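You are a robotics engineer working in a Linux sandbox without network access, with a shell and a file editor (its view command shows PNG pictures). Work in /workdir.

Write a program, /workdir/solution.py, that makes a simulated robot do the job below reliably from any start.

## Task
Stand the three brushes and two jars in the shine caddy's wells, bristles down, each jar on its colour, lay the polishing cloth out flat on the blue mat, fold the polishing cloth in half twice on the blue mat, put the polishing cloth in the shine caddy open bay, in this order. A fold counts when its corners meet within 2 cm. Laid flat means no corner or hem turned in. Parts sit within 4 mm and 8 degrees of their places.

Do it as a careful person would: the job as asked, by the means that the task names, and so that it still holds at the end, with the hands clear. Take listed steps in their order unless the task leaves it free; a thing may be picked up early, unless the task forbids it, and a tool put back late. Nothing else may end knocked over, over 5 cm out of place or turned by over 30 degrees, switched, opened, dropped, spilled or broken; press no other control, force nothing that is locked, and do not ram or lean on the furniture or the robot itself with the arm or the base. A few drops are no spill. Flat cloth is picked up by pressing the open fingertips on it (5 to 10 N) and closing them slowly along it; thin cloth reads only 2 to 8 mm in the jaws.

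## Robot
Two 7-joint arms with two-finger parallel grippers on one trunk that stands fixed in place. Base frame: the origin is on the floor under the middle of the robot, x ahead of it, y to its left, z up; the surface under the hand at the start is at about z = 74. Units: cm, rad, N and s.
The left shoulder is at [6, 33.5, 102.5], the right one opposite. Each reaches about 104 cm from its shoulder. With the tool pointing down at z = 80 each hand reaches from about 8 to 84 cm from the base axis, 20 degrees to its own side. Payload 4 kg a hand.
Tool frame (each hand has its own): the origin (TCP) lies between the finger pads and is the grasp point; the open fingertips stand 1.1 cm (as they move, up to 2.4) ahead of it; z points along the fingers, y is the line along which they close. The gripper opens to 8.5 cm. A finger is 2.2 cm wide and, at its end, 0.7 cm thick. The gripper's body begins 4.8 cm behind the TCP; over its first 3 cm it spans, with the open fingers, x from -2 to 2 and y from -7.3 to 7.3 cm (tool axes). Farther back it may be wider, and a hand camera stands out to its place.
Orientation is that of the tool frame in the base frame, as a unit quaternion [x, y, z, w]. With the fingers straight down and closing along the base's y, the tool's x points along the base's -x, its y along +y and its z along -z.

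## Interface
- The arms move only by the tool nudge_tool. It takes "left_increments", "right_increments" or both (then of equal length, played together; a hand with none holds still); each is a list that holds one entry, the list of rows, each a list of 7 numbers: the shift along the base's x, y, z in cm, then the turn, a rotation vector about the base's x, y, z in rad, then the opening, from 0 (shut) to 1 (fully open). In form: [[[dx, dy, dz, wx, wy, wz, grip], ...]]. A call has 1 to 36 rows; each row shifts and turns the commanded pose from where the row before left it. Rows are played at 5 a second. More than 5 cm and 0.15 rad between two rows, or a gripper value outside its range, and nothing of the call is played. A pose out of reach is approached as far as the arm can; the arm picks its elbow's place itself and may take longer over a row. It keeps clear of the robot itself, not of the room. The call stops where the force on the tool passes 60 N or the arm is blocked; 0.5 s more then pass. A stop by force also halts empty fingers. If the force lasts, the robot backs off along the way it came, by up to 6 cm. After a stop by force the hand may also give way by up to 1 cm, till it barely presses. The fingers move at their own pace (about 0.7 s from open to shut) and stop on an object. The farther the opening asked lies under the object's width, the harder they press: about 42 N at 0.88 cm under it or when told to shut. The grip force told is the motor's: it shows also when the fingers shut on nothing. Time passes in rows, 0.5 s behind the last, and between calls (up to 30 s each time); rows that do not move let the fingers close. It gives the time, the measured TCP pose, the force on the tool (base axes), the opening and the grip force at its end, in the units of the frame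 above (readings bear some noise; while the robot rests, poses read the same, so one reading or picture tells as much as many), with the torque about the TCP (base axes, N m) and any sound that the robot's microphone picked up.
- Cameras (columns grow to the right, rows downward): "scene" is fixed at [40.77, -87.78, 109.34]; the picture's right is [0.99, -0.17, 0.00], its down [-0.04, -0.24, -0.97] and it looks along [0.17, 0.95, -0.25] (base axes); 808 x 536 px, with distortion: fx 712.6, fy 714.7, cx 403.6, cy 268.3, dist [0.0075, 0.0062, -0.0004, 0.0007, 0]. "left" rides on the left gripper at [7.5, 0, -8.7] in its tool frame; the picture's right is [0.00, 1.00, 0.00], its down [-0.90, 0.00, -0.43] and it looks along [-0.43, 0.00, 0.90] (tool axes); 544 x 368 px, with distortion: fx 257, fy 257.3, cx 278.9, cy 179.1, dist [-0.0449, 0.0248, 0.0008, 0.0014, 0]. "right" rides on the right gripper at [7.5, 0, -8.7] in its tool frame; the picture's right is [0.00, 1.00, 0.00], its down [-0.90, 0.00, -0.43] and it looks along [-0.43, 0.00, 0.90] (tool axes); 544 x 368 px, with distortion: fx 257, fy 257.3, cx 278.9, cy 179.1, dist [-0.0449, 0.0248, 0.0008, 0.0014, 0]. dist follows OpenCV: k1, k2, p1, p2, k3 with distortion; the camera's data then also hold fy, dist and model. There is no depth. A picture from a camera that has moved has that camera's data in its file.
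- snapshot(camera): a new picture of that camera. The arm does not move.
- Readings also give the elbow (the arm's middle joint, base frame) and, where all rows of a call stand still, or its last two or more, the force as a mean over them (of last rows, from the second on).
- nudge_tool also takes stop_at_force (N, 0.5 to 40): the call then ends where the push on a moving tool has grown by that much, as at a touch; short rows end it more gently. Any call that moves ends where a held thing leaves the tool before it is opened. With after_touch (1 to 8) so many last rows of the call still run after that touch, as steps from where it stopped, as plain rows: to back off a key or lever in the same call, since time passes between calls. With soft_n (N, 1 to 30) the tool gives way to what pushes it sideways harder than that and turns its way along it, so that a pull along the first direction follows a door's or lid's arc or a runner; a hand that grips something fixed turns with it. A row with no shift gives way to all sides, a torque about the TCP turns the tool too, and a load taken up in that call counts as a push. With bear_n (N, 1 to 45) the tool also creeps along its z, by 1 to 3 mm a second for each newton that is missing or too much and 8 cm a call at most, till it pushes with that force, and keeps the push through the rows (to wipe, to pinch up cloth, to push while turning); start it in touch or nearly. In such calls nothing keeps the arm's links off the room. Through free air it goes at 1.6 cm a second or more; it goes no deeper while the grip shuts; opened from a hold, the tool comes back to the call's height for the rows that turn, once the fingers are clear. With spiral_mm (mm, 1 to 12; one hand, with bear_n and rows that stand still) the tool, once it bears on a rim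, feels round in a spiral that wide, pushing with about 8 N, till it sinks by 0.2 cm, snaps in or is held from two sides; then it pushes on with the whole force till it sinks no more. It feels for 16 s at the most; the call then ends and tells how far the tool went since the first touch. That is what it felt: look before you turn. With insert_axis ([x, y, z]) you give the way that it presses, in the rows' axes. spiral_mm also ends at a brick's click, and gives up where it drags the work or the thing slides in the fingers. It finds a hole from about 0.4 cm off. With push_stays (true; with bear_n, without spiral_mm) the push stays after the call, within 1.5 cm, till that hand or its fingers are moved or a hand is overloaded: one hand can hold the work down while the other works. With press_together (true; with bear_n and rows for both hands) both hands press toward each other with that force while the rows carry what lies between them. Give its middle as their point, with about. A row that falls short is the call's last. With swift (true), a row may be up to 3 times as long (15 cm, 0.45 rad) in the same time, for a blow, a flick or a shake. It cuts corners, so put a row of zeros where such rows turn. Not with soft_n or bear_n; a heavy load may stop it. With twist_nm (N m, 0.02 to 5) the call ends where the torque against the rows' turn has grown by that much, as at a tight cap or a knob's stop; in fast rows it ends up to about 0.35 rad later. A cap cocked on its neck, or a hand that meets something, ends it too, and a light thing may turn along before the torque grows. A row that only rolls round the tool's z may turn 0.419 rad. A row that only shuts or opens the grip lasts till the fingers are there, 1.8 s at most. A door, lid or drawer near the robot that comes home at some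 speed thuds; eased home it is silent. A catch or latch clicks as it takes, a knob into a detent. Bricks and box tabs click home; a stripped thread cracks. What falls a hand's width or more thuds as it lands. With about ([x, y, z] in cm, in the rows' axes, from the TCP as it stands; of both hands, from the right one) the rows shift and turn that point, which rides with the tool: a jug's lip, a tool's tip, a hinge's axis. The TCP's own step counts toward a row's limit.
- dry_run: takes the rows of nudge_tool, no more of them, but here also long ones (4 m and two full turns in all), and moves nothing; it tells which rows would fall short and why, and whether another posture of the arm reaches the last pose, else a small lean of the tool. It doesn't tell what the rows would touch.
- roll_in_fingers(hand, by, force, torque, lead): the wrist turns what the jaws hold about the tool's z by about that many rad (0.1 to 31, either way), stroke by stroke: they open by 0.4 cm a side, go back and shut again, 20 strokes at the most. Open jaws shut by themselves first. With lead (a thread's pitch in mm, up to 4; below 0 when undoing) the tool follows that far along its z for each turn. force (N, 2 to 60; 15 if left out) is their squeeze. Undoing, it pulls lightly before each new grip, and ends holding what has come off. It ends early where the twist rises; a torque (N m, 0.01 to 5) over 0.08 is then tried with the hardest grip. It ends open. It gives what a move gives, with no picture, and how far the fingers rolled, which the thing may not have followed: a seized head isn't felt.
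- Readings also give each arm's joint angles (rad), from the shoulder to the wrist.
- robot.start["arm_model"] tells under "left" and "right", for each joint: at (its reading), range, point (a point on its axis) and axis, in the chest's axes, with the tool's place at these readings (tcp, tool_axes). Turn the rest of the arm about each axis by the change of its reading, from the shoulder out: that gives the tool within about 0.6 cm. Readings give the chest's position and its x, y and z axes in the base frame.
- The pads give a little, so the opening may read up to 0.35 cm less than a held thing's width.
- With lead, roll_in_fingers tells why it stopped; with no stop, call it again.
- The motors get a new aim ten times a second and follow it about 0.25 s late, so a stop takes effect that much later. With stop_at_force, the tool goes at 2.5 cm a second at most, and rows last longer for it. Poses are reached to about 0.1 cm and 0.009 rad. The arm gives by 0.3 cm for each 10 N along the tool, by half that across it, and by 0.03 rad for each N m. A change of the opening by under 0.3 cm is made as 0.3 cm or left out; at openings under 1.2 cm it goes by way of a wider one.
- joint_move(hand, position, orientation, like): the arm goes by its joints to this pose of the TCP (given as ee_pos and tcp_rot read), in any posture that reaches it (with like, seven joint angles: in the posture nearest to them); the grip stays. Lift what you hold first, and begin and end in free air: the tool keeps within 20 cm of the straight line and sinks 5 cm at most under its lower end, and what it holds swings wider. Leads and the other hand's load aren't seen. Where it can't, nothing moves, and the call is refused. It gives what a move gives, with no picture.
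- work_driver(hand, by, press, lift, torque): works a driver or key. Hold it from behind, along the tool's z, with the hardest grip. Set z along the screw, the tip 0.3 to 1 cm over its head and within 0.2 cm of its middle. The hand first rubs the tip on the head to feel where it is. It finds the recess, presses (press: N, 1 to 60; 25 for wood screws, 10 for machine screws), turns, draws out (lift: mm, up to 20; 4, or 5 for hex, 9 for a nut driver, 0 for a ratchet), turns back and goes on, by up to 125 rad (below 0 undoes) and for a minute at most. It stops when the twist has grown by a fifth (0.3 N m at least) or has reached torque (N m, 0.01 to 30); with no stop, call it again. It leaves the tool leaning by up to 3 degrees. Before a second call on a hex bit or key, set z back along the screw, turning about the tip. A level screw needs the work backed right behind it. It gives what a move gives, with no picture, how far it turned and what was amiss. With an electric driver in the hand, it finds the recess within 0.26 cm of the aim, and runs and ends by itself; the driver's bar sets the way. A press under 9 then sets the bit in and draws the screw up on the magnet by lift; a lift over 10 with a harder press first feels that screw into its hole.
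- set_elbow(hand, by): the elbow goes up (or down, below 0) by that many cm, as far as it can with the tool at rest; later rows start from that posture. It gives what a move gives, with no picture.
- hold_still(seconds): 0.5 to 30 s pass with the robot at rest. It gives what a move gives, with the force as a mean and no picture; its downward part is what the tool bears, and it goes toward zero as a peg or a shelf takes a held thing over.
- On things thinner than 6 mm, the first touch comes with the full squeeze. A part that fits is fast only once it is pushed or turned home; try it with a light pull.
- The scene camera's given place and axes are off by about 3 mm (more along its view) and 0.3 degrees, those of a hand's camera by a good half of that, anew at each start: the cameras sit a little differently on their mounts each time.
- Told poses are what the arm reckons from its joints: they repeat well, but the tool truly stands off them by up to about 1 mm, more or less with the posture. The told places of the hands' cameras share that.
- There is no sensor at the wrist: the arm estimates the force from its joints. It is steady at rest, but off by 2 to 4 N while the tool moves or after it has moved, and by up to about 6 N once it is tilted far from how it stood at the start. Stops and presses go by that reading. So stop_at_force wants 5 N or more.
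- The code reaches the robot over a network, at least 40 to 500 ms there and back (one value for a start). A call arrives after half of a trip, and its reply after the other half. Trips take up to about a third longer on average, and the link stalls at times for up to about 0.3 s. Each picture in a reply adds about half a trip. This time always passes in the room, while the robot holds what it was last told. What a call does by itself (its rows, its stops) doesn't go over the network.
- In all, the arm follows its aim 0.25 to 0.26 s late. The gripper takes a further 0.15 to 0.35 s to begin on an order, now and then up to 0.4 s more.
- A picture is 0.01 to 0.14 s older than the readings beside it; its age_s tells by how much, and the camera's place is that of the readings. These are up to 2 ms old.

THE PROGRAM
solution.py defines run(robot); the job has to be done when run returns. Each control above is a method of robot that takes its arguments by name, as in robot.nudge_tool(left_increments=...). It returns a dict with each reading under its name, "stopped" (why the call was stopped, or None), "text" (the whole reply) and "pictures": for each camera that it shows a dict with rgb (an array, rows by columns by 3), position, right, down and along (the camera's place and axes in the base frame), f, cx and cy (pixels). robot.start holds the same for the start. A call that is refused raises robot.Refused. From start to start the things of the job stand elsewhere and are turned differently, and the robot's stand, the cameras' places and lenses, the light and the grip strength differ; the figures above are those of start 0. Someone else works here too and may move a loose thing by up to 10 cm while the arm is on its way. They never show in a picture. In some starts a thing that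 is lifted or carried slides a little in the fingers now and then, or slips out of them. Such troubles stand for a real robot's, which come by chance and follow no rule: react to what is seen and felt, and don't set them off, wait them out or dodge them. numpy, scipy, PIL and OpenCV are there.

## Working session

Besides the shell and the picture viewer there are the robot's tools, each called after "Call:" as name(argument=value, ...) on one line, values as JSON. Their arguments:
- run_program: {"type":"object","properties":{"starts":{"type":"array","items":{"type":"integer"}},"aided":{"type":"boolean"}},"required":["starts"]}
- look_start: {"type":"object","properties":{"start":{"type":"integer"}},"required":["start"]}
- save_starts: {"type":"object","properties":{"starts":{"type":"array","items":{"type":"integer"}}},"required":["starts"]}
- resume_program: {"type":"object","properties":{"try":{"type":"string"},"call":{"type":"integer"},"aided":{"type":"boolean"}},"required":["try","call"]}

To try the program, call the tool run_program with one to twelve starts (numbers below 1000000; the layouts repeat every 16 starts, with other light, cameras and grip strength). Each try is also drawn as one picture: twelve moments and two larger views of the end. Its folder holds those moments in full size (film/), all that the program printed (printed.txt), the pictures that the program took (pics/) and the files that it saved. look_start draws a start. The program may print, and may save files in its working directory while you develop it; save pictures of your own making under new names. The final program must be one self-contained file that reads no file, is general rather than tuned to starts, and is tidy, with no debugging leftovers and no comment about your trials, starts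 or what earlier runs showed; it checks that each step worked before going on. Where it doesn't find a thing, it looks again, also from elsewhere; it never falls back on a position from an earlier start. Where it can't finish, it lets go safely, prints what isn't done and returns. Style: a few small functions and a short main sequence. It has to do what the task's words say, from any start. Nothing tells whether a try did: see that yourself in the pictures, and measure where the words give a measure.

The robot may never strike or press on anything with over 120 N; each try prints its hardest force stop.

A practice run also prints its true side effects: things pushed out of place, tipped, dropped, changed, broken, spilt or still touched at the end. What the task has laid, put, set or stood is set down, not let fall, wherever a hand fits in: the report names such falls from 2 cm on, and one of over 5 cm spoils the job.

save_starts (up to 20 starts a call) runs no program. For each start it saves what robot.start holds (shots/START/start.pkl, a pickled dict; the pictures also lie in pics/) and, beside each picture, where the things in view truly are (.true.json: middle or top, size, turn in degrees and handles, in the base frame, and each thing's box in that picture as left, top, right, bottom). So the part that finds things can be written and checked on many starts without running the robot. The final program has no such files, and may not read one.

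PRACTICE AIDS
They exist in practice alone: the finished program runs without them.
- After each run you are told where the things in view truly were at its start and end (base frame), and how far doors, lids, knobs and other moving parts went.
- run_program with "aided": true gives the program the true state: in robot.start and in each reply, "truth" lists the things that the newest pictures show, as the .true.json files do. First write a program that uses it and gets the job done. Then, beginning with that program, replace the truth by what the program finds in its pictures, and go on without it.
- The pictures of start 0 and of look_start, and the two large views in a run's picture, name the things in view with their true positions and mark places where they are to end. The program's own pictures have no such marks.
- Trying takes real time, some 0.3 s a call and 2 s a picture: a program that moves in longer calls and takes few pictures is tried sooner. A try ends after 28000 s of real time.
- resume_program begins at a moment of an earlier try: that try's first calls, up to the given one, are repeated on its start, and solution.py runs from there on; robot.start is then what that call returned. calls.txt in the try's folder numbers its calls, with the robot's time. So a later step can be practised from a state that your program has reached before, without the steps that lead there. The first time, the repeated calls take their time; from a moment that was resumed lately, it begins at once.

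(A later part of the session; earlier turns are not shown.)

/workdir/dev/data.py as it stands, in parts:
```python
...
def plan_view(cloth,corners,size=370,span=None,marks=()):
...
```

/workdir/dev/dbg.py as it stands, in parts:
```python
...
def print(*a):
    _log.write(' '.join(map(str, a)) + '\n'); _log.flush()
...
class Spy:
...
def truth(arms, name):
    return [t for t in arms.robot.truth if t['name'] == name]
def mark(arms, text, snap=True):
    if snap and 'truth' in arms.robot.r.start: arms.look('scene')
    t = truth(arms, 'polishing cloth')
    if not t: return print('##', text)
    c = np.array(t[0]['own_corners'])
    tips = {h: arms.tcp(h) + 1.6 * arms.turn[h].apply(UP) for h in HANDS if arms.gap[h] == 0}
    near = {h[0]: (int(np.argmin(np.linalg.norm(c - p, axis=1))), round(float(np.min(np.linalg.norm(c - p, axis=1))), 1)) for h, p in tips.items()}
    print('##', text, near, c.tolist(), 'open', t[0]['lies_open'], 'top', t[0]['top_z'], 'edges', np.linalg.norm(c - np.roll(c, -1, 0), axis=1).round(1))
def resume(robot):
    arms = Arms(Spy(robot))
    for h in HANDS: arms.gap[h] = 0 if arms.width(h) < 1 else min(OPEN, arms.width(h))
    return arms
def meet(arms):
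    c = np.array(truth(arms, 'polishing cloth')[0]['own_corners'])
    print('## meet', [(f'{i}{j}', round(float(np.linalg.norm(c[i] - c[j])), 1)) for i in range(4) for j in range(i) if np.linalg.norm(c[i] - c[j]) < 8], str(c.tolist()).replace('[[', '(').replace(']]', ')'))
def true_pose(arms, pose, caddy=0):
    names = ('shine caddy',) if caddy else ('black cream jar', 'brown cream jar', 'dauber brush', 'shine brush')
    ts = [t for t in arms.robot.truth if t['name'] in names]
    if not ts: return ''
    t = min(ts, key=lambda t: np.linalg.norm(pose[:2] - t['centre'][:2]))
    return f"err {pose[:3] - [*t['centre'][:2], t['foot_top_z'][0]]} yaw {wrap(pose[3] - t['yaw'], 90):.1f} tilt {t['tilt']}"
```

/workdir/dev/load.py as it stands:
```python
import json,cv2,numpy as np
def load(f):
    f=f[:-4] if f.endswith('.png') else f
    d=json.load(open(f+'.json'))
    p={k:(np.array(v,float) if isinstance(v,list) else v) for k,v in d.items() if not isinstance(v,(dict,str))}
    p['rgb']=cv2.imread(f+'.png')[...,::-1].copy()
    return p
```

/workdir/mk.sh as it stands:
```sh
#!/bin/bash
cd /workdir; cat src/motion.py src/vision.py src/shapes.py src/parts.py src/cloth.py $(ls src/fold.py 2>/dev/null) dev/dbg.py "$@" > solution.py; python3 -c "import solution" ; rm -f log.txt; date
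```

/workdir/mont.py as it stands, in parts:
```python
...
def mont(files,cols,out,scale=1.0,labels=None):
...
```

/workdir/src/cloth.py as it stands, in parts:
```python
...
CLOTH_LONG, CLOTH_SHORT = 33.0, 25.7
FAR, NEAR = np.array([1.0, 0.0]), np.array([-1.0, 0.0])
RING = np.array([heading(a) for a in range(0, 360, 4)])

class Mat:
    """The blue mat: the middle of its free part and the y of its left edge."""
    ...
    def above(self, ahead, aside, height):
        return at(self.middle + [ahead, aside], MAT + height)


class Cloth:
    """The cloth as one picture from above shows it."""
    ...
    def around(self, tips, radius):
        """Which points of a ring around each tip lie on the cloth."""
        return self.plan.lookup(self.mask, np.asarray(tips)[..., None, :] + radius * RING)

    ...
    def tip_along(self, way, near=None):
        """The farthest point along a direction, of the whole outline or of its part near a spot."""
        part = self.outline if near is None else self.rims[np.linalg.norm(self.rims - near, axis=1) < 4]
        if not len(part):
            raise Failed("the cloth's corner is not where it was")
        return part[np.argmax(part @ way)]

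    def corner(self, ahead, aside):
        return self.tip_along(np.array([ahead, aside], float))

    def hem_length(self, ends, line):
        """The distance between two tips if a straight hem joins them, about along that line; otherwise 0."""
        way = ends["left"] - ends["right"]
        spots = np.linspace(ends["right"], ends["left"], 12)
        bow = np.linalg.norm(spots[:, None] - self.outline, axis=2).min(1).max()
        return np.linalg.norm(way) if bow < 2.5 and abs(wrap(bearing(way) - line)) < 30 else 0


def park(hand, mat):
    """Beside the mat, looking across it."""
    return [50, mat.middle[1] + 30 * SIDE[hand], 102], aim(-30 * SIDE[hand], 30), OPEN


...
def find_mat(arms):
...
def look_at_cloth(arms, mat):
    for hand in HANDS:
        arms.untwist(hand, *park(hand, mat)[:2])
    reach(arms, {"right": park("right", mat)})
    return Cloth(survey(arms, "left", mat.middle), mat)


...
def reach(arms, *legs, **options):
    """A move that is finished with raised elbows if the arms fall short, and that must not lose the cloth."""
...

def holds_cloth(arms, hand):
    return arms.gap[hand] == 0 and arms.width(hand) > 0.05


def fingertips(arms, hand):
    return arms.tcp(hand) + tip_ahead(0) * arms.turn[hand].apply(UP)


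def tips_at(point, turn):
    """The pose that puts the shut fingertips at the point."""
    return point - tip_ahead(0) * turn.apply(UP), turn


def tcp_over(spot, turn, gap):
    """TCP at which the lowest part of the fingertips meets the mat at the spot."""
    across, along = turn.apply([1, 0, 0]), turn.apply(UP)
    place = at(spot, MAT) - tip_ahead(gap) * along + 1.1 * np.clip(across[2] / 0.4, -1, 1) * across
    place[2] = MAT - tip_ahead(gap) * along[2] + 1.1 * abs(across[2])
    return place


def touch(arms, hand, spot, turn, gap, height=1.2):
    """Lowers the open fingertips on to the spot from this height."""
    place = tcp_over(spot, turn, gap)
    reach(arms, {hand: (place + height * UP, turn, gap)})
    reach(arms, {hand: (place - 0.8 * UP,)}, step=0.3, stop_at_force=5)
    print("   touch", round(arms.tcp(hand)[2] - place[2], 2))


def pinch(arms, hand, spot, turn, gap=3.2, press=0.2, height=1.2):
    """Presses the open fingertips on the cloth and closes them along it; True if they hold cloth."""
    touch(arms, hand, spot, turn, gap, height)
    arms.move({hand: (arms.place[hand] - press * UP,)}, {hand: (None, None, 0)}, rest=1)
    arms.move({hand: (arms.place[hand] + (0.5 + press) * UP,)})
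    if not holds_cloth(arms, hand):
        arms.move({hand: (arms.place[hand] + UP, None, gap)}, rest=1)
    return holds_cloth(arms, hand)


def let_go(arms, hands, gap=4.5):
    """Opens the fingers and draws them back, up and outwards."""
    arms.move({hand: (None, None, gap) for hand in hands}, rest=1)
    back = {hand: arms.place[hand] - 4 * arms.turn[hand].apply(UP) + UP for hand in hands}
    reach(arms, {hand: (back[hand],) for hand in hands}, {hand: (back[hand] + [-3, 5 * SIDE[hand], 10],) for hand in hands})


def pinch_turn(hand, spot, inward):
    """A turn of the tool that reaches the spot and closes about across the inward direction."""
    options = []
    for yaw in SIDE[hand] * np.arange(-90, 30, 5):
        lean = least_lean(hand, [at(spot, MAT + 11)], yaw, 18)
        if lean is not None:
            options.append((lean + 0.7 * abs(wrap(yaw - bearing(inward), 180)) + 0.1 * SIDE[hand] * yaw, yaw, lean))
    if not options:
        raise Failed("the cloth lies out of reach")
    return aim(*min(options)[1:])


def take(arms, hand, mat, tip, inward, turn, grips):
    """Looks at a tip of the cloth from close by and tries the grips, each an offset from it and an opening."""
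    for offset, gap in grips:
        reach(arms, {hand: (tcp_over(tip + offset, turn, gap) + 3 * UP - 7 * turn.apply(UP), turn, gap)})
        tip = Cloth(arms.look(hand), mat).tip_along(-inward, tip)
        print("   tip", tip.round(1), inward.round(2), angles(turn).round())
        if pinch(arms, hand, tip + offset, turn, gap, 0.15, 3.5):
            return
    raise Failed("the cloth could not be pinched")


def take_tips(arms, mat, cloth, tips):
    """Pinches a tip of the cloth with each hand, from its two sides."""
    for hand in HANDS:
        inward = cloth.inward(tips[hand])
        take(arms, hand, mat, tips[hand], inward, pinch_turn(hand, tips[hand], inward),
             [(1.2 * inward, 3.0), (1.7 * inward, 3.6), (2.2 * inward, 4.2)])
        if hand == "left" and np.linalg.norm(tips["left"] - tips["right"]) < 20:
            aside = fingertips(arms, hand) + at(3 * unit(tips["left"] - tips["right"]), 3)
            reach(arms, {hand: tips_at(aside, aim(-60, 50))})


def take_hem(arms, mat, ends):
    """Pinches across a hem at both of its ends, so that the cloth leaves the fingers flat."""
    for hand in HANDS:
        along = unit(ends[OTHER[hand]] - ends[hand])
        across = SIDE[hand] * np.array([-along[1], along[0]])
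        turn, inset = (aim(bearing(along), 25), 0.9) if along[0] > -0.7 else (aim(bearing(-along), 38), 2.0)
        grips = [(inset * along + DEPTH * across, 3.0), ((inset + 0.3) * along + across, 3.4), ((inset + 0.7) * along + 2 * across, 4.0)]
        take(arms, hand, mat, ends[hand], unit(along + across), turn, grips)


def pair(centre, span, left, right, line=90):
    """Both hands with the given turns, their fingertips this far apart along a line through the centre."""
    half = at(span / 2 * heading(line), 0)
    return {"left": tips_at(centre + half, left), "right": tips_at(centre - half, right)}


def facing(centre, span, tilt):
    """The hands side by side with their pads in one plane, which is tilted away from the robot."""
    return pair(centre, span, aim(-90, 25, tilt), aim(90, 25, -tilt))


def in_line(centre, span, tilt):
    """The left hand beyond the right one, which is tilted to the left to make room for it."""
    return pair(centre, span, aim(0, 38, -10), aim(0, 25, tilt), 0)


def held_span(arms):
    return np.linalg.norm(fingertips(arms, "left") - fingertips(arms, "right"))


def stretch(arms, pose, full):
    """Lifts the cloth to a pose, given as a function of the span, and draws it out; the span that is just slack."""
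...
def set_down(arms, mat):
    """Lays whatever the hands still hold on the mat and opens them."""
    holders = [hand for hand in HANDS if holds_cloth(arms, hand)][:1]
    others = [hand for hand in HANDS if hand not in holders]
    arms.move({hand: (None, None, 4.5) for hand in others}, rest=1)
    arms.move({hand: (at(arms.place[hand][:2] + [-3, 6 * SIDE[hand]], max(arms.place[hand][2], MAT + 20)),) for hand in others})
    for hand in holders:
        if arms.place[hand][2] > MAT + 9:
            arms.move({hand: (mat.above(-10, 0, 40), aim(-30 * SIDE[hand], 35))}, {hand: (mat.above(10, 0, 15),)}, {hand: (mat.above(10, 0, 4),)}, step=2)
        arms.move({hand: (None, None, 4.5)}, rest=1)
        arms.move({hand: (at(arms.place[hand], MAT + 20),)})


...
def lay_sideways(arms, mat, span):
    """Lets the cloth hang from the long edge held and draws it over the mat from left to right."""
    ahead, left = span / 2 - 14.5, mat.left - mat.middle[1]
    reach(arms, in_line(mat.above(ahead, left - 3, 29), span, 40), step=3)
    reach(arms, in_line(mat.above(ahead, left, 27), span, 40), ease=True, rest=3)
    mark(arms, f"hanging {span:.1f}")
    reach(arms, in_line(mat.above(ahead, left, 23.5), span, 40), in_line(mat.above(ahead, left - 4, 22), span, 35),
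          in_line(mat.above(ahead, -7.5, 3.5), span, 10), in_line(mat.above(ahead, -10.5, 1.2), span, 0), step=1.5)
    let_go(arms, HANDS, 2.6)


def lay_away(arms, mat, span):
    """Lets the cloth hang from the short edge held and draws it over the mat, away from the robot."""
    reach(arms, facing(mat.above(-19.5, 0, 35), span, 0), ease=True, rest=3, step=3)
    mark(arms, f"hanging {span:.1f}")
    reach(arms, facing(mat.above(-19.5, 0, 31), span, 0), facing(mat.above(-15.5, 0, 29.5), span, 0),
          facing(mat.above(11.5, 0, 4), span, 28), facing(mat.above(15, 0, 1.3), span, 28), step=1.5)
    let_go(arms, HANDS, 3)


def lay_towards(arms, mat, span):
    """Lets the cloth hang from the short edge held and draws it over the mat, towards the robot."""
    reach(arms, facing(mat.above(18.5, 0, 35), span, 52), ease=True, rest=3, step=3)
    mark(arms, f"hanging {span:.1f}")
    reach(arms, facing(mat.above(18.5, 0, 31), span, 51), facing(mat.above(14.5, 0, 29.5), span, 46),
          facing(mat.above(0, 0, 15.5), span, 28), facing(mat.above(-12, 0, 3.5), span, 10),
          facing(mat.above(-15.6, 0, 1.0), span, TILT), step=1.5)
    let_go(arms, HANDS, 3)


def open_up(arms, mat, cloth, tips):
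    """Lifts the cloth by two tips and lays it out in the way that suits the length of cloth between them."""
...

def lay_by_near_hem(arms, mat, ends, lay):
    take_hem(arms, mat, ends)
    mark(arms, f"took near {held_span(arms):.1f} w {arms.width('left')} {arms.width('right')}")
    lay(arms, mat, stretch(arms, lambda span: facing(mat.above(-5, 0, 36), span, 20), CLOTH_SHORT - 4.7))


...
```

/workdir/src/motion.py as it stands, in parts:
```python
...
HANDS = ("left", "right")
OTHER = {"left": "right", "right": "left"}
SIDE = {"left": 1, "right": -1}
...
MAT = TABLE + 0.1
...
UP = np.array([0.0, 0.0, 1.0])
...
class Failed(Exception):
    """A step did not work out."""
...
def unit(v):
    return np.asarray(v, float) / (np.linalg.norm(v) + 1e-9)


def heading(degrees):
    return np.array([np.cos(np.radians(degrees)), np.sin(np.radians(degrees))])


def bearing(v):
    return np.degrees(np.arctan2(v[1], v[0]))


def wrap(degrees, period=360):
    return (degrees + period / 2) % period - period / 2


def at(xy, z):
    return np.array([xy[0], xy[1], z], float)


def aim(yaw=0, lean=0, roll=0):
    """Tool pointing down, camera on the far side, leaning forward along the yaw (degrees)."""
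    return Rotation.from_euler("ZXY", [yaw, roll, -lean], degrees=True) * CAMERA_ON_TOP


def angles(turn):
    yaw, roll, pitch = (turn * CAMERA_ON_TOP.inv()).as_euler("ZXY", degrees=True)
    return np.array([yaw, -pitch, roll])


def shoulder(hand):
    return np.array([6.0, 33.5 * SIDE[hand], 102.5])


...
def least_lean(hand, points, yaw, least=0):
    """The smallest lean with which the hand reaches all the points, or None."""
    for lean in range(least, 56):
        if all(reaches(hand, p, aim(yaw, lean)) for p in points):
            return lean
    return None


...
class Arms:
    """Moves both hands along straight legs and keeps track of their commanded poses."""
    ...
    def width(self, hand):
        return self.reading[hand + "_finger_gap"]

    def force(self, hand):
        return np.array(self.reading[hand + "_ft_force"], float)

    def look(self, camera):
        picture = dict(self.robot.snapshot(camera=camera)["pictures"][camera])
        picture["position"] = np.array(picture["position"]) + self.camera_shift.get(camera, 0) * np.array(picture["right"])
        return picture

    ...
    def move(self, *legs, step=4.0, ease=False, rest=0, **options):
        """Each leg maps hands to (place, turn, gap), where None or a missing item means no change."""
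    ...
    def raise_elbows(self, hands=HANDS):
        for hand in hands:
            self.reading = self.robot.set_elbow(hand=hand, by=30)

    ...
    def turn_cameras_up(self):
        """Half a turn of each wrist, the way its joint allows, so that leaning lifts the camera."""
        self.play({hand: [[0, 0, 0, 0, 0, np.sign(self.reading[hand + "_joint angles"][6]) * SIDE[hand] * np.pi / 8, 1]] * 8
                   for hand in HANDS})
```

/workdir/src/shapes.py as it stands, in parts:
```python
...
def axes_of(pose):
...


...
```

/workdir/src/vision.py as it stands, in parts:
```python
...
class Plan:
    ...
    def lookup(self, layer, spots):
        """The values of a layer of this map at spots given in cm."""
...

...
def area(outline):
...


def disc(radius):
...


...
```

```bash
cd /workdir && python3 - <<'EOF'
s=open('src/cloth.py').read()
def rep(a,b,cnt=1):
    global s
    assert a in s, a
    s=s.replace(a,b,cnt)
def between(a,b,new):
    global s
    i=s.index(a); j=s.index(b,i) if b else len(s)
    s=s[:i]+new+s[j:]

between('    def hem_length(','def park(','''    def creases(self):
        """A map of how much the shading changes near each spot of the cloth."""
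        shade = np.log(cv2.GaussianBlur(self.plan.rgb[..., 1].astype(np.float32) + 10, (0, 0), 1.5))
        inner = cv2.erode(self.mask.astype(np.uint8), disc(5)).astype(np.float32)
        change = np.hypot(*np.gradient(shade, self.plan.cell)) * inner
        return cv2.GaussianBlur(change, (0, 0), 12) / (cv2.GaussianBlur(inner, (0, 0), 12) + 1e-3)

    def distance(self, spots):
        return np.linalg.norm(np.asarray(spots)[:, None] - self.outline, axis=2).min(1)

    def across(self, ends):
        """The direction from the line between two tips into the cloth."""
        way = heading(bearing(ends["left"] - ends["right"]) + 90)
        return way * np.sign(way @ (self.outline.mean(0) - ends["left"]))

    def doubt(self, ends, length):
        """How unlike a bare hem of that length the outline between two tips is: a true one seldom scores over 3."""
        tips = np.array([ends["left"], ends["right"]])
        spots = np.linspace(*tips, 14)
        blunt = sum(np.abs(self.around(tips, radius).mean(1) - 0.26).sum() for radius in (1.5, 3, 4.5))
        creased = self.plan.lookup(self.creases(), spots[1:-1] + 1.5 * self.across(ends)).mean()
        return 0.5 * abs(np.linalg.norm(tips[0] - tips[1]) - length) + 0.5 * self.distance(spots).max() + 3 * blunt + 8 * creased

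    def frame(self):
        """Where straight lines along the four sides meet: far left, near left, near right and far right."""
        box = cv2.boxPoints(cv2.minAreaRect(self.outline.astype(np.float32)))
        box = sorted(box, key=lambda corner: bearing(corner - box.mean(0)) % 360)
        lines = []
        for start, end in zip(np.roll(box, 1, 0), box):
            along, aside = ((self.outline - (start + end) / 2) @ axes_of([0, 0, 0, bearing(end - start)]).T).T
            side = self.outline[(np.abs(along) < 0.38 * np.linalg.norm(end - start)) & (np.abs(aside) < 3.5)]
            dx, dy, x, y = cv2.fitLine((side if len(side) > 9 else np.array([start, end])).astype(np.float32), cv2.DIST_L1, 0, 0.01, 0.01)[:, 0]
            lines.append(np.cross([x, y, 1], [x + dx, y + dy, 1]))
        meetings = np.cross(lines, np.roll(lines, -1, 0))
        return meetings[:, :2] / meetings[:, 2:]


''')
rep('''def holds_cloth(arms, hand):
    return arms.gap[hand] == 0 and arms.width(hand) > 0.05''','''def holds_cloth(arms, hand, least=0.05):
    return arms.gap[hand] == 0 and arms.width(hand) > least''')
between('def pinch(','def let_go(','''def pinch(arms, hand, spot, turn, gap=3.2, press=0.2, height=1.2, least=0.05):
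    """Presses the open fingertips on the cloth and closes them along it; True if they hold enough of it."""
    touch(arms, hand, spot, turn, gap, height)
    arms.move({hand: (arms.place[hand] - press * UP,)}, {hand: (None, None, 0)}, rest=1)
    arms.move({hand: (arms.place[hand] + (0.5 + press) * UP,)})
    print("## w", hand[0], arms.width(hand))
    if not holds_cloth(arms, hand, least):
        arms.move({hand: (None, None, gap)}, {hand: (arms.place[hand] + 2 * UP,)})
    return holds_cloth(arms, hand)


''')
rep('lean = least_lean(hand, [at(spot, MAT + 11)], yaw, 18)','lean = least_lean(hand, [at(spot + 4 * unit(spot - shoulder(hand)[:2]), MAT + 8)], yaw, 18)')
between('def take(','def pair(','''def take(arms, hand, mat, tip, inward, turn, grips):
    """Looks at a tip of the cloth from close by and tries the grips, each an offset from it and an opening."""
    for least, (offset, gap) in zip((0.145, 0.145, 0.05), grips):
        reach(arms, {hand: (tcp_over(tip + offset, turn, gap) + 3 * UP - 7 * turn.apply(UP), turn, gap)})
        tip = Cloth(arms.look(hand), mat).tip_along(-inward, tip)
        print("   tip", tip.round(1), inward.round(2), angles(turn).round())
        if pinch(arms, hand, tip + offset, turn, gap, 0.15, 3.5, least):
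            return
    raise Failed("the cloth could not be pinched")


def take_tips(arms, mat, cloth, tips):
    """Pinches a tip of the cloth with each hand, from its two sides."""
    for hand in HANDS:
        inward = cloth.inward(tips[hand])
        take(arms, hand, mat, tips[hand], inward, pinch_turn(hand, tips[hand], inward),
             [(1.2 * inward, 3.0), (1.7 * inward, 3.6), (2.2 * inward, 4.2)])
        if hand == "left" and np.linalg.norm(tips["left"] - tips["right"]) < 20:
            aside = fingertips(arms, hand) + at(3 * unit(tips["left"] - tips["right"]), 3)
            reach(arms, {hand: tips_at(aside, aim(-60, 50))})


def take_hem_end(arms, hand, mat, cloth, ends):
    """Pinches across a hem at one of its ends, so that the cloth leaves the fingers flat."""
    along, across = unit(ends[OTHER[hand]] - ends[hand]), cloth.across(ends)
    turn, inset = (aim(bearing(along), 25), 0.9) if along[0] > -0.7 else (aim(bearing(-along), 40), 2.0)
    grips = [(inset * along + 0.3 * across, 3.0), ((inset + 0.3) * along + 0.9 * across, 3.4), ((inset + 0.7) * along + 2 * across, 4.0)]
    take(arms, hand, mat, ends[hand], unit(along + across), turn, grips)


''')
rep('aim(0, 38, -10), aim(0, 25, tilt), 0)','aim(0, 42), aim(0, 25, tilt), 0)')
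rep('''arms.move({hand: (mat.above(-10, 0, 40), aim(-30 * SIDE[hand], 35))}, {hand: (mat.above(10, 0, 15),)}, {hand: (mat.above(10, 0, 4),)}, step=2)''',
    '''arms.move({hand: (mat.above(-19, 0, 36), aim(-30 * SIDE[hand], 35))}, {hand: (mat.above(4, 0, 12),)}, {hand: (mat.above(4, 0, 4),)}, step=2)''')
rep('in_line(mat.above(ahead, -7.5, 3.5), span, 10), in_line(mat.above(ahead, -10.5, 1.2), span, 0), step=1.5)','in_line(mat.above(ahead, -7.5, 3.5), span, 25), in_line(mat.above(ahead, -10.5, 1.2), span, 20), step=1.5)')
between('def lay_away(','def lay_towards(','''def lay_away(arms, mat, span):
    """Lets the cloth hang from the short edge held and draws it over the mat, away from the robot."""
    reach(arms, facing(mat.above(-21, 0, 35), span, 0), ease=True, rest=3, step=3)
    mark(arms, f"hanging {span:.1f}")
    reach(arms, facing(mat.above(-21, 0, 31), span, 0), facing(mat.above(-17, 0, 29.5), span, 0),
          facing(mat.above(10, 0, 4), span, 28), facing(mat.above(13.5, 0, 1.3), span, 28), step=1.5)
    let_go(arms, HANDS, 3)


''')
rep('span, TILT), step=1.5)','span, 10), step=1.5)')
between('def lay_by_near_hem(',None,'''def lay_by_near_hem(arms, mat, cloth, ends, lay):
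    for hand in HANDS:
        take_hem_end(arms, hand, mat, cloth, ends)
    mark(arms, f"took near {held_span(arms):.1f}")
    lay(arms, mat, stretch(arms, lambda span: facing(mat.above(-5, 0, 36), span, 20), CLOTH_SHORT - 4.7))


def lay_by_side_hem(arms, mat, cloth, ends):
    reach(arms, {"left": park("left", mat)})
    take_hem_end(arms, "right", mat, cloth, ends)
    reach(arms, {"right": tips_at(fingertips(arms, "right") + [0, 0, 3.5], aim(0, 25, 40))})
    take_hem_end(arms, "left", mat, cloth, ends)
    mark(arms, f"took side {held_span(arms):.1f}")
    lay_sideways(arms, mat, stretch(arms, lambda span: in_line(mat.above(0, 6, 28), span, 40), CLOTH_LONG - 4.2))


def lies_flat(cloth, mat):
    """Whether the outline is that of the whole cloth, with straight sides and all corners, lengthwise on the mat."""
    frame = cloth.frame()
    sides = np.linalg.norm(frame - np.roll(frame, -1, 0), axis=1)
    dents = cloth.distance(np.vstack(np.linspace(frame, np.roll(frame, -1, 0), 12)[2:-2]))
    beyond = np.abs(frame - mat.middle) - [18.5, mat.left - mat.middle[1]]
    print("## flat?", frame.mean(0).round(1), sides.round(1), cloth.distance(frame).round(1), dents.max().round(1), beyond.max().round(1), round(area(cloth.outline)))
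    return (np.all(sides > np.array([CLOTH_LONG, CLOTH_SHORT] * 2) - 1.3) and cloth.distance(frame).max() < 2.0
            and dents.max() < 1.0 and beyond.max() < 1.0 and area(cloth.outline) > 0.93 * CLOTH_LONG * CLOTH_SHORT)


def best_hem(cloth, done):
    """The hem to lift the cloth by next and its ends; "tips" if none lies bare."""
    ends = {"near": {"left": cloth.corner(-1, 1), "right": cloth.corner(-1, -1)},
            "left": {"left": cloth.corner(1, 1), "right": cloth.corner(-1, 1)},
            "right": {"left": cloth.corner(1, -1), "right": cloth.corner(-1, -1)}}
    doubts = {name: cloth.doubt(tips, CLOTH_SHORT - 0.4 if name == "near" else CLOTH_LONG - 0.5) for name, tips in ends.items()}
    print("## doubts", *np.round(list(doubts.values()), 1))
    stale = {"near": 1.5 * (done[-3:] == ["towards", "away", "towards"]) - 1.0,
             "left": 1.5 * ("side" in done[-2:]), "right": 0.3 + 1.5 * ("side" in done[-2:])}
    bare = [name for name in ends if doubts[name] < 4 and abs(wrap(bearing(ends[name]["left"] - ends[name]["right"]) - 90 * (name == "near"))) < 35]
    name = min(bare, key=lambda name: doubts[name] + stale[name], default="tips")
    return name, ends.get(name, ends["near"])


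def spread(arms, mat):
    """Lifts and lays out the cloth until it lies flat with its long sides pointing away from the robot."""
    done = []
    for _ in range(ROUNDS):
        try:
            cloth = look_at_cloth(arms, mat)
            mark(arms, "look")
            if lies_flat(cloth, mat):
                print("## STEP flat")
                return cloth
            hem, ends = best_hem(cloth, done)
            done.append({"tips": "tips", "near": "away" if done[-1:] == ["towards"] else "towards"}.get(hem, "side"))
            print(f"## STEP {done[-1]} {hem}")
            arms.raise_elbows()
            if hem == "tips":
                open_up(arms, mat, cloth, ends)
            elif hem == "near":
                lay_by_near_hem(arms, mat, cloth, ends, lay_towards if done[-1] == "towards" else lay_away)
            else:
                lay_by_side_hem(arms, mat, cloth, ends)
        except Failed as trouble:
            print("## trouble", trouble)
            set_down(arms, mat)
    raise Failed("the cloth could not be laid flat")
''')
rep('FAR, NEAR = np.array([1.0, 0.0]), np.array([-1.0, 0.0])\n','ROUNDS = 8\n')
open('src/cloth.py','w').write(s)
EOF
cat > src/fold.py <<'EOF'


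# ---------------------------------------------------------------- folding the cloth and putting it away

def show_box(cloth, what):
    frame = cloth.frame()
    sides = np.linalg.norm(frame - np.roll(frame, -1, 0), axis=1)
    print("## box", what, frame.mean(0).round(1), sides.round(1), cloth.distance(frame).round(1), np.round(sorted(cv2.minAreaRect(cloth.outline.astype(np.float32))[1]), 1), round(area(cloth.outline)))


def fold_across(arms, mat, cloth):
    """Lifts the flat cloth by the middles of its long edges and lays it down doubled, the crease on the far side."""
    far_left, near_left, near_right, far_right = cloth.frame()
    spots = {"left": (far_left + near_left) / 2, "right": (far_right + near_right) / 2}
    across = unit(spots["left"] - spots["right"])
    spots = {hand: spots[hand] - 1.5 * SIDE[hand] * across - [0.2, 0] for hand in HANDS}
    turns = {hand: aim(bearing(-SIDE[hand] * across), 25) for hand in HANDS}
    reach(arms, {hand: (tcp_over(spots[hand], turns[hand], 3.2) + 8 * UP, turns[hand], 3.2) for hand in HANDS})
    arms.raise_elbows()
    for hand in HANDS:
        if not any(pinch(arms, hand, spots[hand], turns[hand], 3.2, press, least=0.145) for press in (0.25, 0.4)):
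            raise Failed("the cloth's edge could not be pinched")
    span = held_span(arms)

    def at_mat(ahead, height, tilt):
        return facing(mat.above(ahead, 0, height), span, tilt)

    reach(arms, at_mat(-5, 18, 0), step=2)
    reach(arms, at_mat(-18.3, 18, -10), ease=True, rest=5, step=1.5)
    meet(arms, "hang1")
    reach(arms, at_mat(-17.3, 15.3, -10), at_mat(-9.3, 8, -15), at_mat(-2.8, 3.2, -5), at_mat(-0.5, 1.8, -2), step=1.5)
    let_go(arms, HANDS, 2.5)


def end_turns(tilt):
    """The left hand at the near end of a line on the cloth, the right hand at its far end."""
    return {"left": aim(0, 47, tilt), "right": aim(0, 25, tilt)}


def near_hem(arms, mat, spot, floor=0.0):
    """The point of the cloth's near outline beside the spot, seen from close by."""
    turn = end_turns(0)["left"]
    reach(arms, {"left": (tcp_over(spot, turn, 6) + [-4, 0, 4], turn, 7)})
    rim = Cloth(arms.look("left"), mat).rims
    rim = rim[(np.abs(rim[:, 1] - spot[1]) < 1.2) & (np.abs(rim[:, 0] - spot[0]) < 3)]
    if not len(rim):
        raise Failed("the cloth's hem is not where it was")
    return np.array([np.median(rim[:, 0]), spot[1]])


def bare_lower_layer(arms, hem):
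    """Pushes the upper layer back from the hem, so that a pinch there catches the lower one as well."""
    touch(arms, "left", hem + [1.6, 0], end_turns(0)["left"], 3.2)
    place = arms.place["left"]
    reach(arms, {"left": (place + [2, 0, 0],)}, step=0.4, rest=1)
    reach(arms, {"left": (place + [2, 0, 2],)})


def take_line(arms, mat, near, far, gap):
    """Pinches the doubled cloth at its near hems and its far crease; the pose of both hands by y, height and tilt."""
    turns = end_turns(0)
    if not pinch(arms, "left", near, turns["left"], gap, 0.2):
        raise Failed("the hems could not be pinched")
    over = tcp_over(far, turns["right"], gap)
    reach(arms, {"right": (over + [0, -12, 12], turns["right"], gap)}, {"right": (over + 5 * UP,)})
    if not any(pinch(arms, "right", far, turns["right"], gap, press) for press in (0.25, 0.4)):
        raise Failed("the crease could not be pinched")
    held = {hand: fingertips(arms, hand) for hand in HANDS}
    return lambda y, height, tilt, ahead=0: {hand: tips_at(at([held[hand][0] + ahead, y], held[hand][2] + height - 0.6), end_turns(tilt)[hand]) for hand in HANDS}


def let_go_of_line(arms):
    arms.move({hand: (None, None, 2) for hand in HANDS}, rest=1)
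    reach(arms, {hand: (arms.place[hand] + [0, -1, 4],) for hand in HANDS},
          {"left": (arms.place["left"] + [-4, 6, 10],), "right": (arms.place["right"] + [0, -12, 14],)})


def fold_along(arms, mat, cloth):
    """Lifts the doubled cloth by its middle line and lays it down in four, the new crease on the right."""
    far_left, near_left, near_right, far_right = cloth.frame()
    hem = near_hem(arms, mat, (near_left + near_right) / 2 + [0, 0.3])
    arms.raise_elbows()
    bare_lower_layer(arms, hem)
    hem = near_hem(arms, mat, hem)
    pose = take_line(arms, mat, hem + [0.3, 0], (far_left + far_right) / 2 + [-1.6, 0.3], 3.2)
    y = mat.middle[1]
    reach(arms, pose(y, 14, 15), step=2)
    reach(arms, pose(y + 8, 14, 18), ease=True, rest=5, step=1.5)
    meet(arms, "hang2")
    reach(arms, pose(y + 7, 11.5, 20), pose(y + 3, 9.8, 20), pose(y - 2.5, 5, 22), pose(y - 6.5, 2.3, 22), pose(y - 8.5, 1.3, 22), step=1.5)
    let_go_of_line(arms)


def put_away(arms, mat, cloth, caddy):
    """Lifts the folded cloth by its second crease and draws it into the bay, corners first."""
    far_left, near_left, near_right, far_right = cloth.frame()
    hem = near_hem(arms, mat, near_right + [0, 2.0])
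    arms.raise_elbows()
    pose = take_line(arms, mat, hem + [0.3, 0], far_right + [-1.6, 2.0], 2.8)
    y = hem[1]
    reach(arms, pose(y + 5, 7, 0), pose(y + 8, 15.5, 0), step=2)
    y = mat.middle[1] - 6
    reach(arms, pose(y + 12, 15.5, 0), ease=True, rest=4, step=1.5)
    meet(arms, "hang3")
    reach(arms, pose(y + 11, 12, 0), pose(y + 5, 6, 0), pose(y + 1, 2.5, 0), pose(y - 0.5, 1.6, 0), step=1.5)
    let_go_of_line(arms)
EOF
python3 - <<'EOF'
s=open('/workdir/dev/dbg.py').read()
i=s.index('def meet('); j=s.index('def true_pose')
s=s[:i]+'''def meet(arms, text, snap=True):
    if 'truth' not in arms.robot.r.start: return
    if snap: arms.look('scene')
    t = truth(arms, 'polishing cloth')
    if not t: return print('## meet', text, 'unseen')
    c = np.array(t[0]['own_corners'])
    print('## meet', text, *[f'{i}{j}={np.linalg.norm(c[i] - c[j]):.1f}' for i in range(4) for j in range(i) if np.linalg.norm(c[i] - c[j]) < 8], c.tolist(), 'open', t[0]['lies_open'])
'''+s[j:]
open('/workdir/dev/dbg.py','w').write(s)
EOF
cat > dev/u2.py <<'EOF'
def folds(arms, mat, cloth):
    fold_across(arms, mat, cloth)
    cloth = look_at_cloth(arms, mat); mark(arms, 'look'); print('## STEP f1'); meet(arms, 'fold1', False); show_box(cloth, 1)
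    fold_along(arms, mat, cloth)
    cloth = look_at_cloth(arms, mat); mark(arms, 'look'); print('## STEP f2'); meet(arms, 'fold2', False); show_box(cloth, 2)
    put_away(arms, mat, cloth, None)
    cloth = look_at_cloth(arms, mat); mark(arms, 'look'); print('## STEP f3'); meet(arms, 'moved', False); show_box(cloth, 3)
def run(robot):
    arms = Arms(Spy(robot))
    arms.turn_cameras_up()
    arms.move({'right': ([50, -38, 102], aim(30, 30))})
    try:
        mat = find_mat(arms)
        print('## mat', mat.middle, mat.left)
        folds(arms, mat, spread(arms, mat))
    except Failed as trouble:
        print('## FAILED', trouble)
EOF
./mk.sh dev/u2.py
cat > dev/t_flat.py <<'EOF'
exec(open('/workdir/dev/data.py').read())
exec(''.join(open('src/'+n+'.py').read() for n in 'motion vision shapes parts cloth fold'.split()))
for n,p,c,o,mat in sum((looks(r) for r in sys.argv[1:]),[]):
    m=Mat(*mat); cl=Cloth(p,m)
    if o>0.88:
        print(n,o,c[:,2].max().round(1),end=' '); print('   ',lies_flat(cl,m), best_hem(cl,[])[0])
    else:
        _p=print; print=lambda *a:0; lies_flat(cl,m); best_hem(cl,[]); print=_p
EOF
python3 dev/t_flat.py 048 046 | tr '\n' ' ' | sed 's/04[68]s/\n&/g' | sed 's/  */ /g'
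```

```text
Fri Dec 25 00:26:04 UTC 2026

048s2 122 0.93 74.9 ## flat? [71.3 1.2] [31.9 25.1 32.3 24. ] [0.5 0.4 0. 3.7] 0.5 -1.8 774 ## doubts 1.3 1.8 5.0 False near 
048s2 159 0.95 76.2 ## flat? [70.1 3.3] [30.8 25.6 31.7 25.1] [0.2 0.1 0.4 0.2] 0.5 -1.7 793 ## doubts 2.4 1.8 2.1 False near 
048s2 186 0.95 75.7 ## flat? [72.6 3.5] [31.4 25.5 31.7 25. ] [0.2 0.3 0.2 0.3] 0.3 0.1 796 ## doubts 0.9 1.6 1.4 False near 
048s5 078 0.97 74.4 ## flat? [69.5 1.6] [31.6 25.4 31.6 25.3] [0.4 0.5 1.7 0.1] 0.5 -0.4 792 ## doubts 2.2 1.7 2.8 False near 
048s5 106 0.97 76.0 ## flat? [73.8 2.6] [32.9 24.8 31.7 25.8] [0.8 0.4 0.2 1.9] 0.2 0.5 809 ## doubts 1.1 1.4 3.6 False near 
048s5 143 0.98 76.1 ## flat? [70.3 4.6] [31.8 25.1 32.3 25.6] [0.5 0.7 0.3 1.7] 0.2 -1.4 806 ## doubts 2.0 2.2 3.0 True near 
048s5 173 0.96 76.1 ## flat? [70.7 5.8] [31.8 24.9 32.1 24.8] [0.4 0.8 0.3 1.5] 0.2 -0.5 787 ## doubts 2.1 2.2 2.9 False near 
048s8 135 0.95 75.6 ## flat? [70. 3.] [31.8 26. 31.2 25.2] [0.1 1.1 0.1 0.6] 0.3 -1.4 803 ## doubts 2.4 1.8 1.7 False near 
046s6 135 0.95 75.1 ## flat? [70. 4.4] [31.2 24.3 32. 26.2] [0.4 0.2 0.5 0.5] 0.2 -1.4 790 ## doubts 2.0 1.5 1.1 False near 
```

```bash
cd /workdir && cat > dev/t_v.py <<'EOF'
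exec(open('/workdir/dev/data.py').read())
exec(''.join(open('src/'+n+'.py').read() for n in 'motion vision shapes parts cloth fold'.split()))
ims=[];names=[]
for n,p,c,o,mat in sum((looks(r) for r in sys.argv[1:]),[]):
    if o>0.88:
        cl=Cloth(p,Mat(*mat)); ims.append(plan_view(cl,c,400,marks=[(q,'') for q in cl.frame()])); names.append(n+f' {o}')
mont(ims[:8],4,'v/a.png',1.0,names[:8])
EOF
python3 dev/t_v.py 048 046; python3 - <<'EOF'
import json,glob
f=sorted(glob.glob('/workdir/shots/4/pics/*scene*.true.json')+glob.glob('/workdir/shots/4/*scene*.true.json'))[0]
d=json.load(open(f))
print([t for t in (d if isinstance(d,list) else d.get('things',d)) if 'cloth' in str(t)][:1])
EOF
```

```text
[{'name': 'polishing cloth', 'centre': [77.2, 4.6, 76.1], 'corners': [[84.4, -3.6, 74.3], [86.7, 10.8, 76.1], [70.2, 12.6, 77.3], [74.4, -1.9, 74.6]], 'top_z': 80.7, 'own_corners': [[70.2, 12.6, 77.3], [68.8, 5.5, 74.2], [83.0, 1.4, 74.2], [86.7, 10.8, 76.1]], 'lies_open': 0.25, 'box': [256, 321, 384, 377]}]
```

View /workdir/v/a.png

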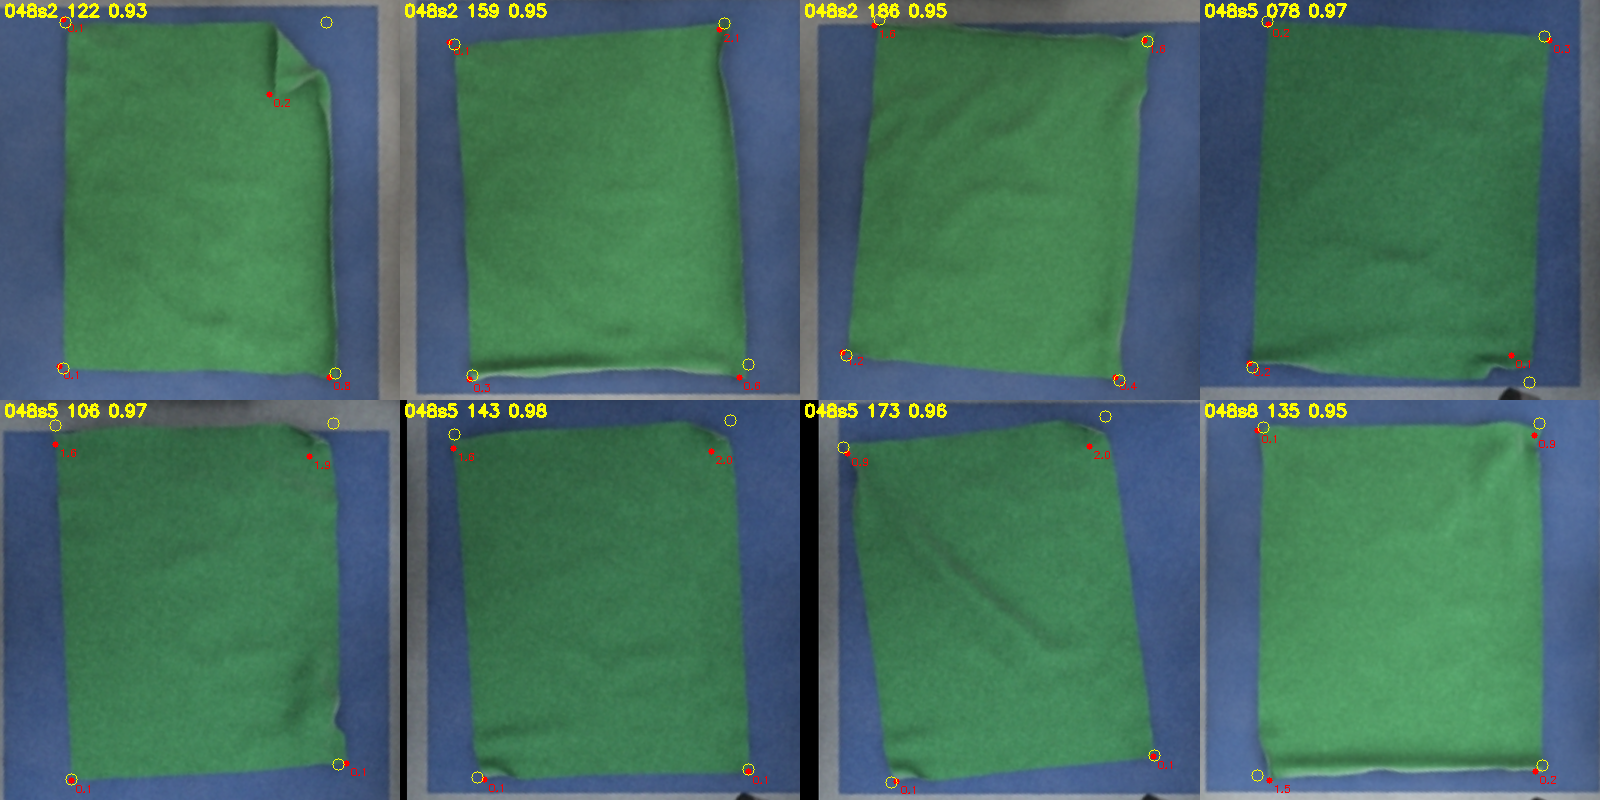

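```bash
cd /workdir && for s in 8 5 2; do echo == $s; grep -B1 "## look" runs/048_start$s/log.txt | cut -c1-150; tail -2 runs/048_start$s/calls.txt; done; grep -h "touch" runs/048_start*/log.txt | awk '{print $2}' | sort -n | tr '\n' ' '; grep "## mat" runs/048_start[258]/log.txt
```

```text
== 8
[8] snap scene
## look {} [[70.7, 7.0, 74.2], [70.1, -1.2, 74.4], [86.1, 0.7, 74.2], [85.0, 12.5, 74.4]] open 0.33 top 80.3 edges [ 8.2 16.1 11.9 15.3]
--
[39] snap scene
## look {} [[85.3, -6.6, 76.3], [57.3, -6.5, 74.8], [58.3, 12.4, 74.2], [89.9, 9.6, 74.2]] open 0.82 top 77.3 edges [28.  18.9 31.7 17. ]
--
[59] snap scene
## look {} [[88.9, -5.3, 75.4], [57.7, -6.8, 75.0], [58.3, 12.3, 74.2], [90.2, 10.7, 74.5]] open 0.84 top 76.6 edges [31.2 19.1 31.9 16.1]
--
[85] snap scene
## look {} [[63.0, -11.2, 74.2], [86.5, -7.7, 77.0], [85.9, 13.8, 77.2], [60.8, 14.0, 75.5]] open 0.8 top 77.2 edges [23.9 21.5 25.2 25.3]
--
[111] snap scene
## look {} [[54.2, -9.4, 74.3], [84.9, -9.3, 75.0], [85.3, 16.0, 74.2], [53.4, 14.9, 75.6]] open 0.95 top 75.9 edges [30.7 25.3 31.9 24.3]
--
[137] snap scene
## look {} [[84.8, -9.7, 74.4], [59.1, -9.5, 74.6], [58.5, 16.0, 74.8], [83.9, 15.0, 75.6]] open 0.87 top 76.3 edges [25.7 25.5 25.4 24.7]
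136 237.6 s snapshot
137 237.7 s snapshot
== 5
[8] snap scene
## look {} [[69.9, 6.0, 74.2], [72.1, -4.4, 74.2], [86.4, 5.6, 74.2], [83.3, 9.1, 75.0]] open 0.27 top 80.1 edges [10.6 17.4  4.7 13.8]
--
[37] snap scene
## look {} [[76.0, 0.8, 75.3], [55.5, -8.2, 74.5], [57.6, 15.3, 74.2], [88.5, 5.9, 74.3]] open 0.78 top 78.0 edges [22.4 23.6 32.3 13.5]
--
[62] snap scene
## look {} [[84.2, -12.1, 74.4], [55.5, -8.7, 74.2], [54.7, 15.2, 74.3], [85.7, 13.5, 74.3]] open 0.97 top 75.6 edges [28.9 23.9 31.  25.6]
--
[87] snap scene
## look {} [[58.5, -11.0, 74.2], [87.0, -7.6, 76.0], [88.1, 16.0, 75.7], [56.9, 14.5, 74.2]] open 0.97 top 76.0 edges [28.8 23.6 31.3 25.6]
--
[120] snap scene
## look {} [[54.5, -8.9, 74.2], [84.1, -5.5, 76.1], [84.4, 18.4, 75.7], [53.8, 15.5, 74.2]] open 0.98 top 76.1 edges [29.9 23.9 30.8 24.4]
--
[147] snap scene
## look {} [[56.1, -8.8, 74.2], [85.2, -2.8, 76.1], [84.6, 20.0, 75.0], [53.7, 15.4, 74.2]] open 0.96 top 76.1 edges [29.8 22.8 31.3 24.3]
146 275.4 s snapshot
147 275.7 s snapshot
== 2
[8] snap scene
## look {} [[69.5, 3.0, 74.6], [65.0, -3.8, 74.2], [78.8, -6.6, 74.2], [82.2, 3.2, 74.3]] open 0.26 top 80.7 edges [ 8.2 14.1 10.4 12.7]
--
[35] snap scene
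## look {} [[86.6, 15.7, 74.3], [73.9, -11.5, 74.2], [76.8, -14.9, 75.7], [69.6, 10.9, 74.2]] open 0.45 top 77.9 edges [30.   4.7 26.8 17.7]
--
[58] snap scene
## look {} [[87.9, 18.2, 74.2], [74.5, -7.6, 74.2], [76.8, -15.1, 75.6], [72.9, 13.6, 74.2]] open 0.5 top 77.7 edges [29.1  8.  29.  15.7]
--
[100] snap scene
## look {} [[87.7, 13.6, 74.2], [55.7, 14.0, 74.2], [54.7, -10.9, 74.9], [80.8, -5.4, 74.3]] open 0.93 top 76.0 edges [32.  24.9 26.7 20.2]
--
[133] snap scene
## look {} [[84.9, 17.3, 74.2], [53.6, 15.4, 74.4], [53.8, -9.6, 74.7], [86.1, -7.8, 76.2]] open 0.95 top 76.2 edges [31.4 25.  32.4 25.2]
--
[158] snap scene
## look {} [[58.3, 18.0, 75.3], [88.7, 15.0, 75.7], [87.3, -10.1, 75.7], [56.0, -7.4, 74.5]] open 0.95 top 75.7 edges [30.6 25.1 31.4 25.5]
157 307.8 s snapshot
158 308.1 s snapshot
-0.07 0.03 0.06 0.07 0.08 0.1 0.11 0.14 0.14 0.15 0.15 0.15 0.16 0.16 0.16 0.16 0.17 0.17 0.17 0.17 0.17 0.18 0.18 0.18 0.18 0.19 0.2 0.21 0.23 0.23 0.24 0.24 0.24 0.25 0.26 0.26 0.26 0.27 0.27 0.27 0.28 0.28 0.28 0.29 0.29 0.3 0.3 0.3 0.31 0.31 0.31 0.31 0.31 0.31 0.31 0.32 0.33 0.33 0.33 0.34 0.34 0.35 0.35 0.35 0.36 0.82 runs/048_start2/log.txt:## mat [70.7  2.5] 20.200000000000003
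runs/048_start5/log.txt:## mat [71.1  3. ] 20.800000000000004
runs/048_start8/log.txt:## mat [70.9  2.7] 20.6
```

```bash
cd /workdir && cat > dev/e23.py <<'EOF'
def stroke(arms, hand, start, end, clear, gap=0.5, anchor=None):
    turn = aim(np.clip(wrap(bearing(start - end), 180), -60, 60), 25)
    reach(arms, {hand: (tcp_over(start, turn, gap) + 5 * UP, turn, gap)})
    touch(arms, hand, start, turn, gap, 1.0)
    p = arms.place[hand] + clear * UP
    q = p + at(end - start, 0)
    reach(arms, {hand: (p,)}, {hand: (q,)}, step=0.7)
    print('## f', arms.force(hand))
    reach(arms, {hand: (q + 4 * UP,)})
def see(arms, mat, name):
    cloth = look_at_cloth(arms, mat); mark(arms, 'look'); print('## STEP', name); lies_flat(cloth, mat)
    return cloth
def run(robot):
    arms = resume(robot)
    mat = Mat([70.9, 2.7], 20.6)
    print('## mat', mat.middle, mat.left)
    cloth = see(arms, mat, 'start')
    for clear in (0.15, 0.0):
        fl, nl, nr, fr = cloth.frame()
        out, left = unit(nl - fl), unit(nl - nr)
        stroke(arms, 'left', nl - 4 * out - 4 * left, nl + 1.5 * out + 1.5 * left, clear)
        for s in (0.27, 0.5, 0.73):
            p = nl + s * (nr - nl)
            stroke(arms, 'left', p - 4 * out, p + 2 * out, clear)
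        stroke(arms, 'left', nr - 4 * out + 4 * left, nr + 1.5 * out - 1.5 * left, clear)
        cloth = see(arms, mat, f'skim{clear}')
EOF
./mk.sh dev/e23.py
```

```text
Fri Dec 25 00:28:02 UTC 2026
```

Call:
resume_program(try="048_start8", call=111, aided=true)

```text
start 8: the program crashed; ended at 237 s after 31 calls; force stops 0; side effects: none; picture: runs/049_start8/film.png
truly, at the start (base frame, cm): black cream jar middle [65.2, -23.6, 76.9], turned 0.0 degrees; brown cream jar middle [57.4, -23.6, 76.9], turned 0.0 degrees; dauber brush middle [71.8, -23.3, 78.7], turned -90.0 degrees; dauber brush middle [71.8, -31.3, 78.7], turned -90.0 degrees; shine brush middle [61.2, -31.3, 76.8], turned 0.0 degrees; polishing cloth middle [79.1, 1.2, 75.9], its own corners [[70.7, 7.0, 74.2], [70.1, -1.2, 74.4], [86.1, 0.7, 74.2], [85.0, 12.5, 74.4]], 33% lying open; blue mat top [70.8, 3.0, 74.1], turned -90.0 degrees; shine caddy open bay top [64.3, -27.3, 74.8], turned 0.0 degrees; navy cream jar middle [57.3, 26.3, 76.1], turned -90.0 degrees; spacer middle [55.8, -46.8, 75.7], turned -90.0 degrees; thumb nut middle [55.8, -41.2, 74.7], turned -90.0 degrees; spacer middle [62.0, -46.8, 75.7], turned -90.0 degrees; thumb nut middle [62.0, -41.2, 74.7], turned -90.0 degrees; suede brush middle [68.3, 26.3, 76.0], turned -2.0 degrees; sole brush middle [56.3, -56.5, 76.0], turned -88.0 degrees; spacer middle [68.2, -46.8, 75.7], turned -90.0 degrees
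truly, at the end (base frame, cm): black cream jar middle [65.2, -23.6, 76.9], turned 0.0 degrees; brown cream jar middle [57.4, -23.6, 76.9], turned 0.0 degrees; dauber brush middle [71.8, -23.3, 78.7], turned -90.0 degrees; dauber brush middle [71.8, -31.3, 78.7], turned -90.0 degrees; shine brush middle [61.2, -31.3, 76.8], turned 0.0 degrees; polishing cloth middle [64.8, 6.6, 74.3], its own corners [[50.7, -5.7, 74.1], [79.8, -6.2, 75.0], [81.1, 19.0, 74.2], [49.0, 18.5, 75.3]], 94% lying open; blue mat top [70.8, 3.0, 74.1], turned -90.0 degrees; shine caddy open bay top [64.3, -27.3, 74.8], turned 0.0 degrees; shine caddy middle [71.0, -27.3, 75.4], turned 0.0 degrees; thumb nut middle [55.8, -41.2, 74.7], turned -90.0 degrees; thumb nut middle [62.0, -41.2, 74.7], turned -90.0 degrees; spacer middle [55.8, -46.8, 75.7], turned -90.0 degrees; navy cream jar middle [57.3, 26.3, 76.1], turned -90.0 degrees; spacer middle [62.0, -46.8, 75.7], turned -90.0 degrees; thumb nut middle [68.2, -41.2, 74.7], turned -90.0 degrees; suede brush middle [68.3, 26.3, 76.0], turned -2.0 degrees
truly, parts that move: brown carton right wall turns from 90 (shut) to 0 (open) degrees: 2 at the start, 2 to 2 on the way, 2 at the end; brown carton right top flap turns from 90 (shut) to 0 (open) degrees: -0 at the start, -0 to -0 on the way, -0 at the end; brown carton right bottom flap turns from 90 (shut) to 0 (open) degrees: -0 at the start, -0 to -0 on the way, -0 at the end; brown carton back bottom flap turns from 90 (shut) to 0 (open) degrees: 0 at the start, 0 to 0 on the way, 0 at the end; brown carton back wall turns from 90 (shut) to 0 (open) degrees: 178 at the start, 178 to 178 on the way, 178 at the end; brown carton back top flap turns from 90 (shut) to 0 (open) degrees: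 0 at the start, 0 to 0 on the way, 0 at the end
Traceback (most recent call last):
  File "solution.py", line 1178, in run
    stroke(arms, 'left', nr - 4 * out + 4 * left, nr + 1.5 * out - 1.5 * left, clear)
    ~~~~~~^^^^^^^^^^^^^^^^^^^^^^^^^^^^^^^^^^^^^^^^^^^^^^^^^^^^^^^^^^^^^^^^^^^^^^^^^^^
  File "solution.py", line 1160, in stroke
    reach(arms, {hand: (p,)}, {hand: (q,)}, step=0.7)
    ~~~~~^^^^^^^^^^^^^^^^^^^^^^^^^^^^^^^^^^^^^^^^^^^^
  File "solution.py", line 752, in reach
    raise Failed("the hands cannot get there")
<run_path>.Failed: the hands cannot get there
```

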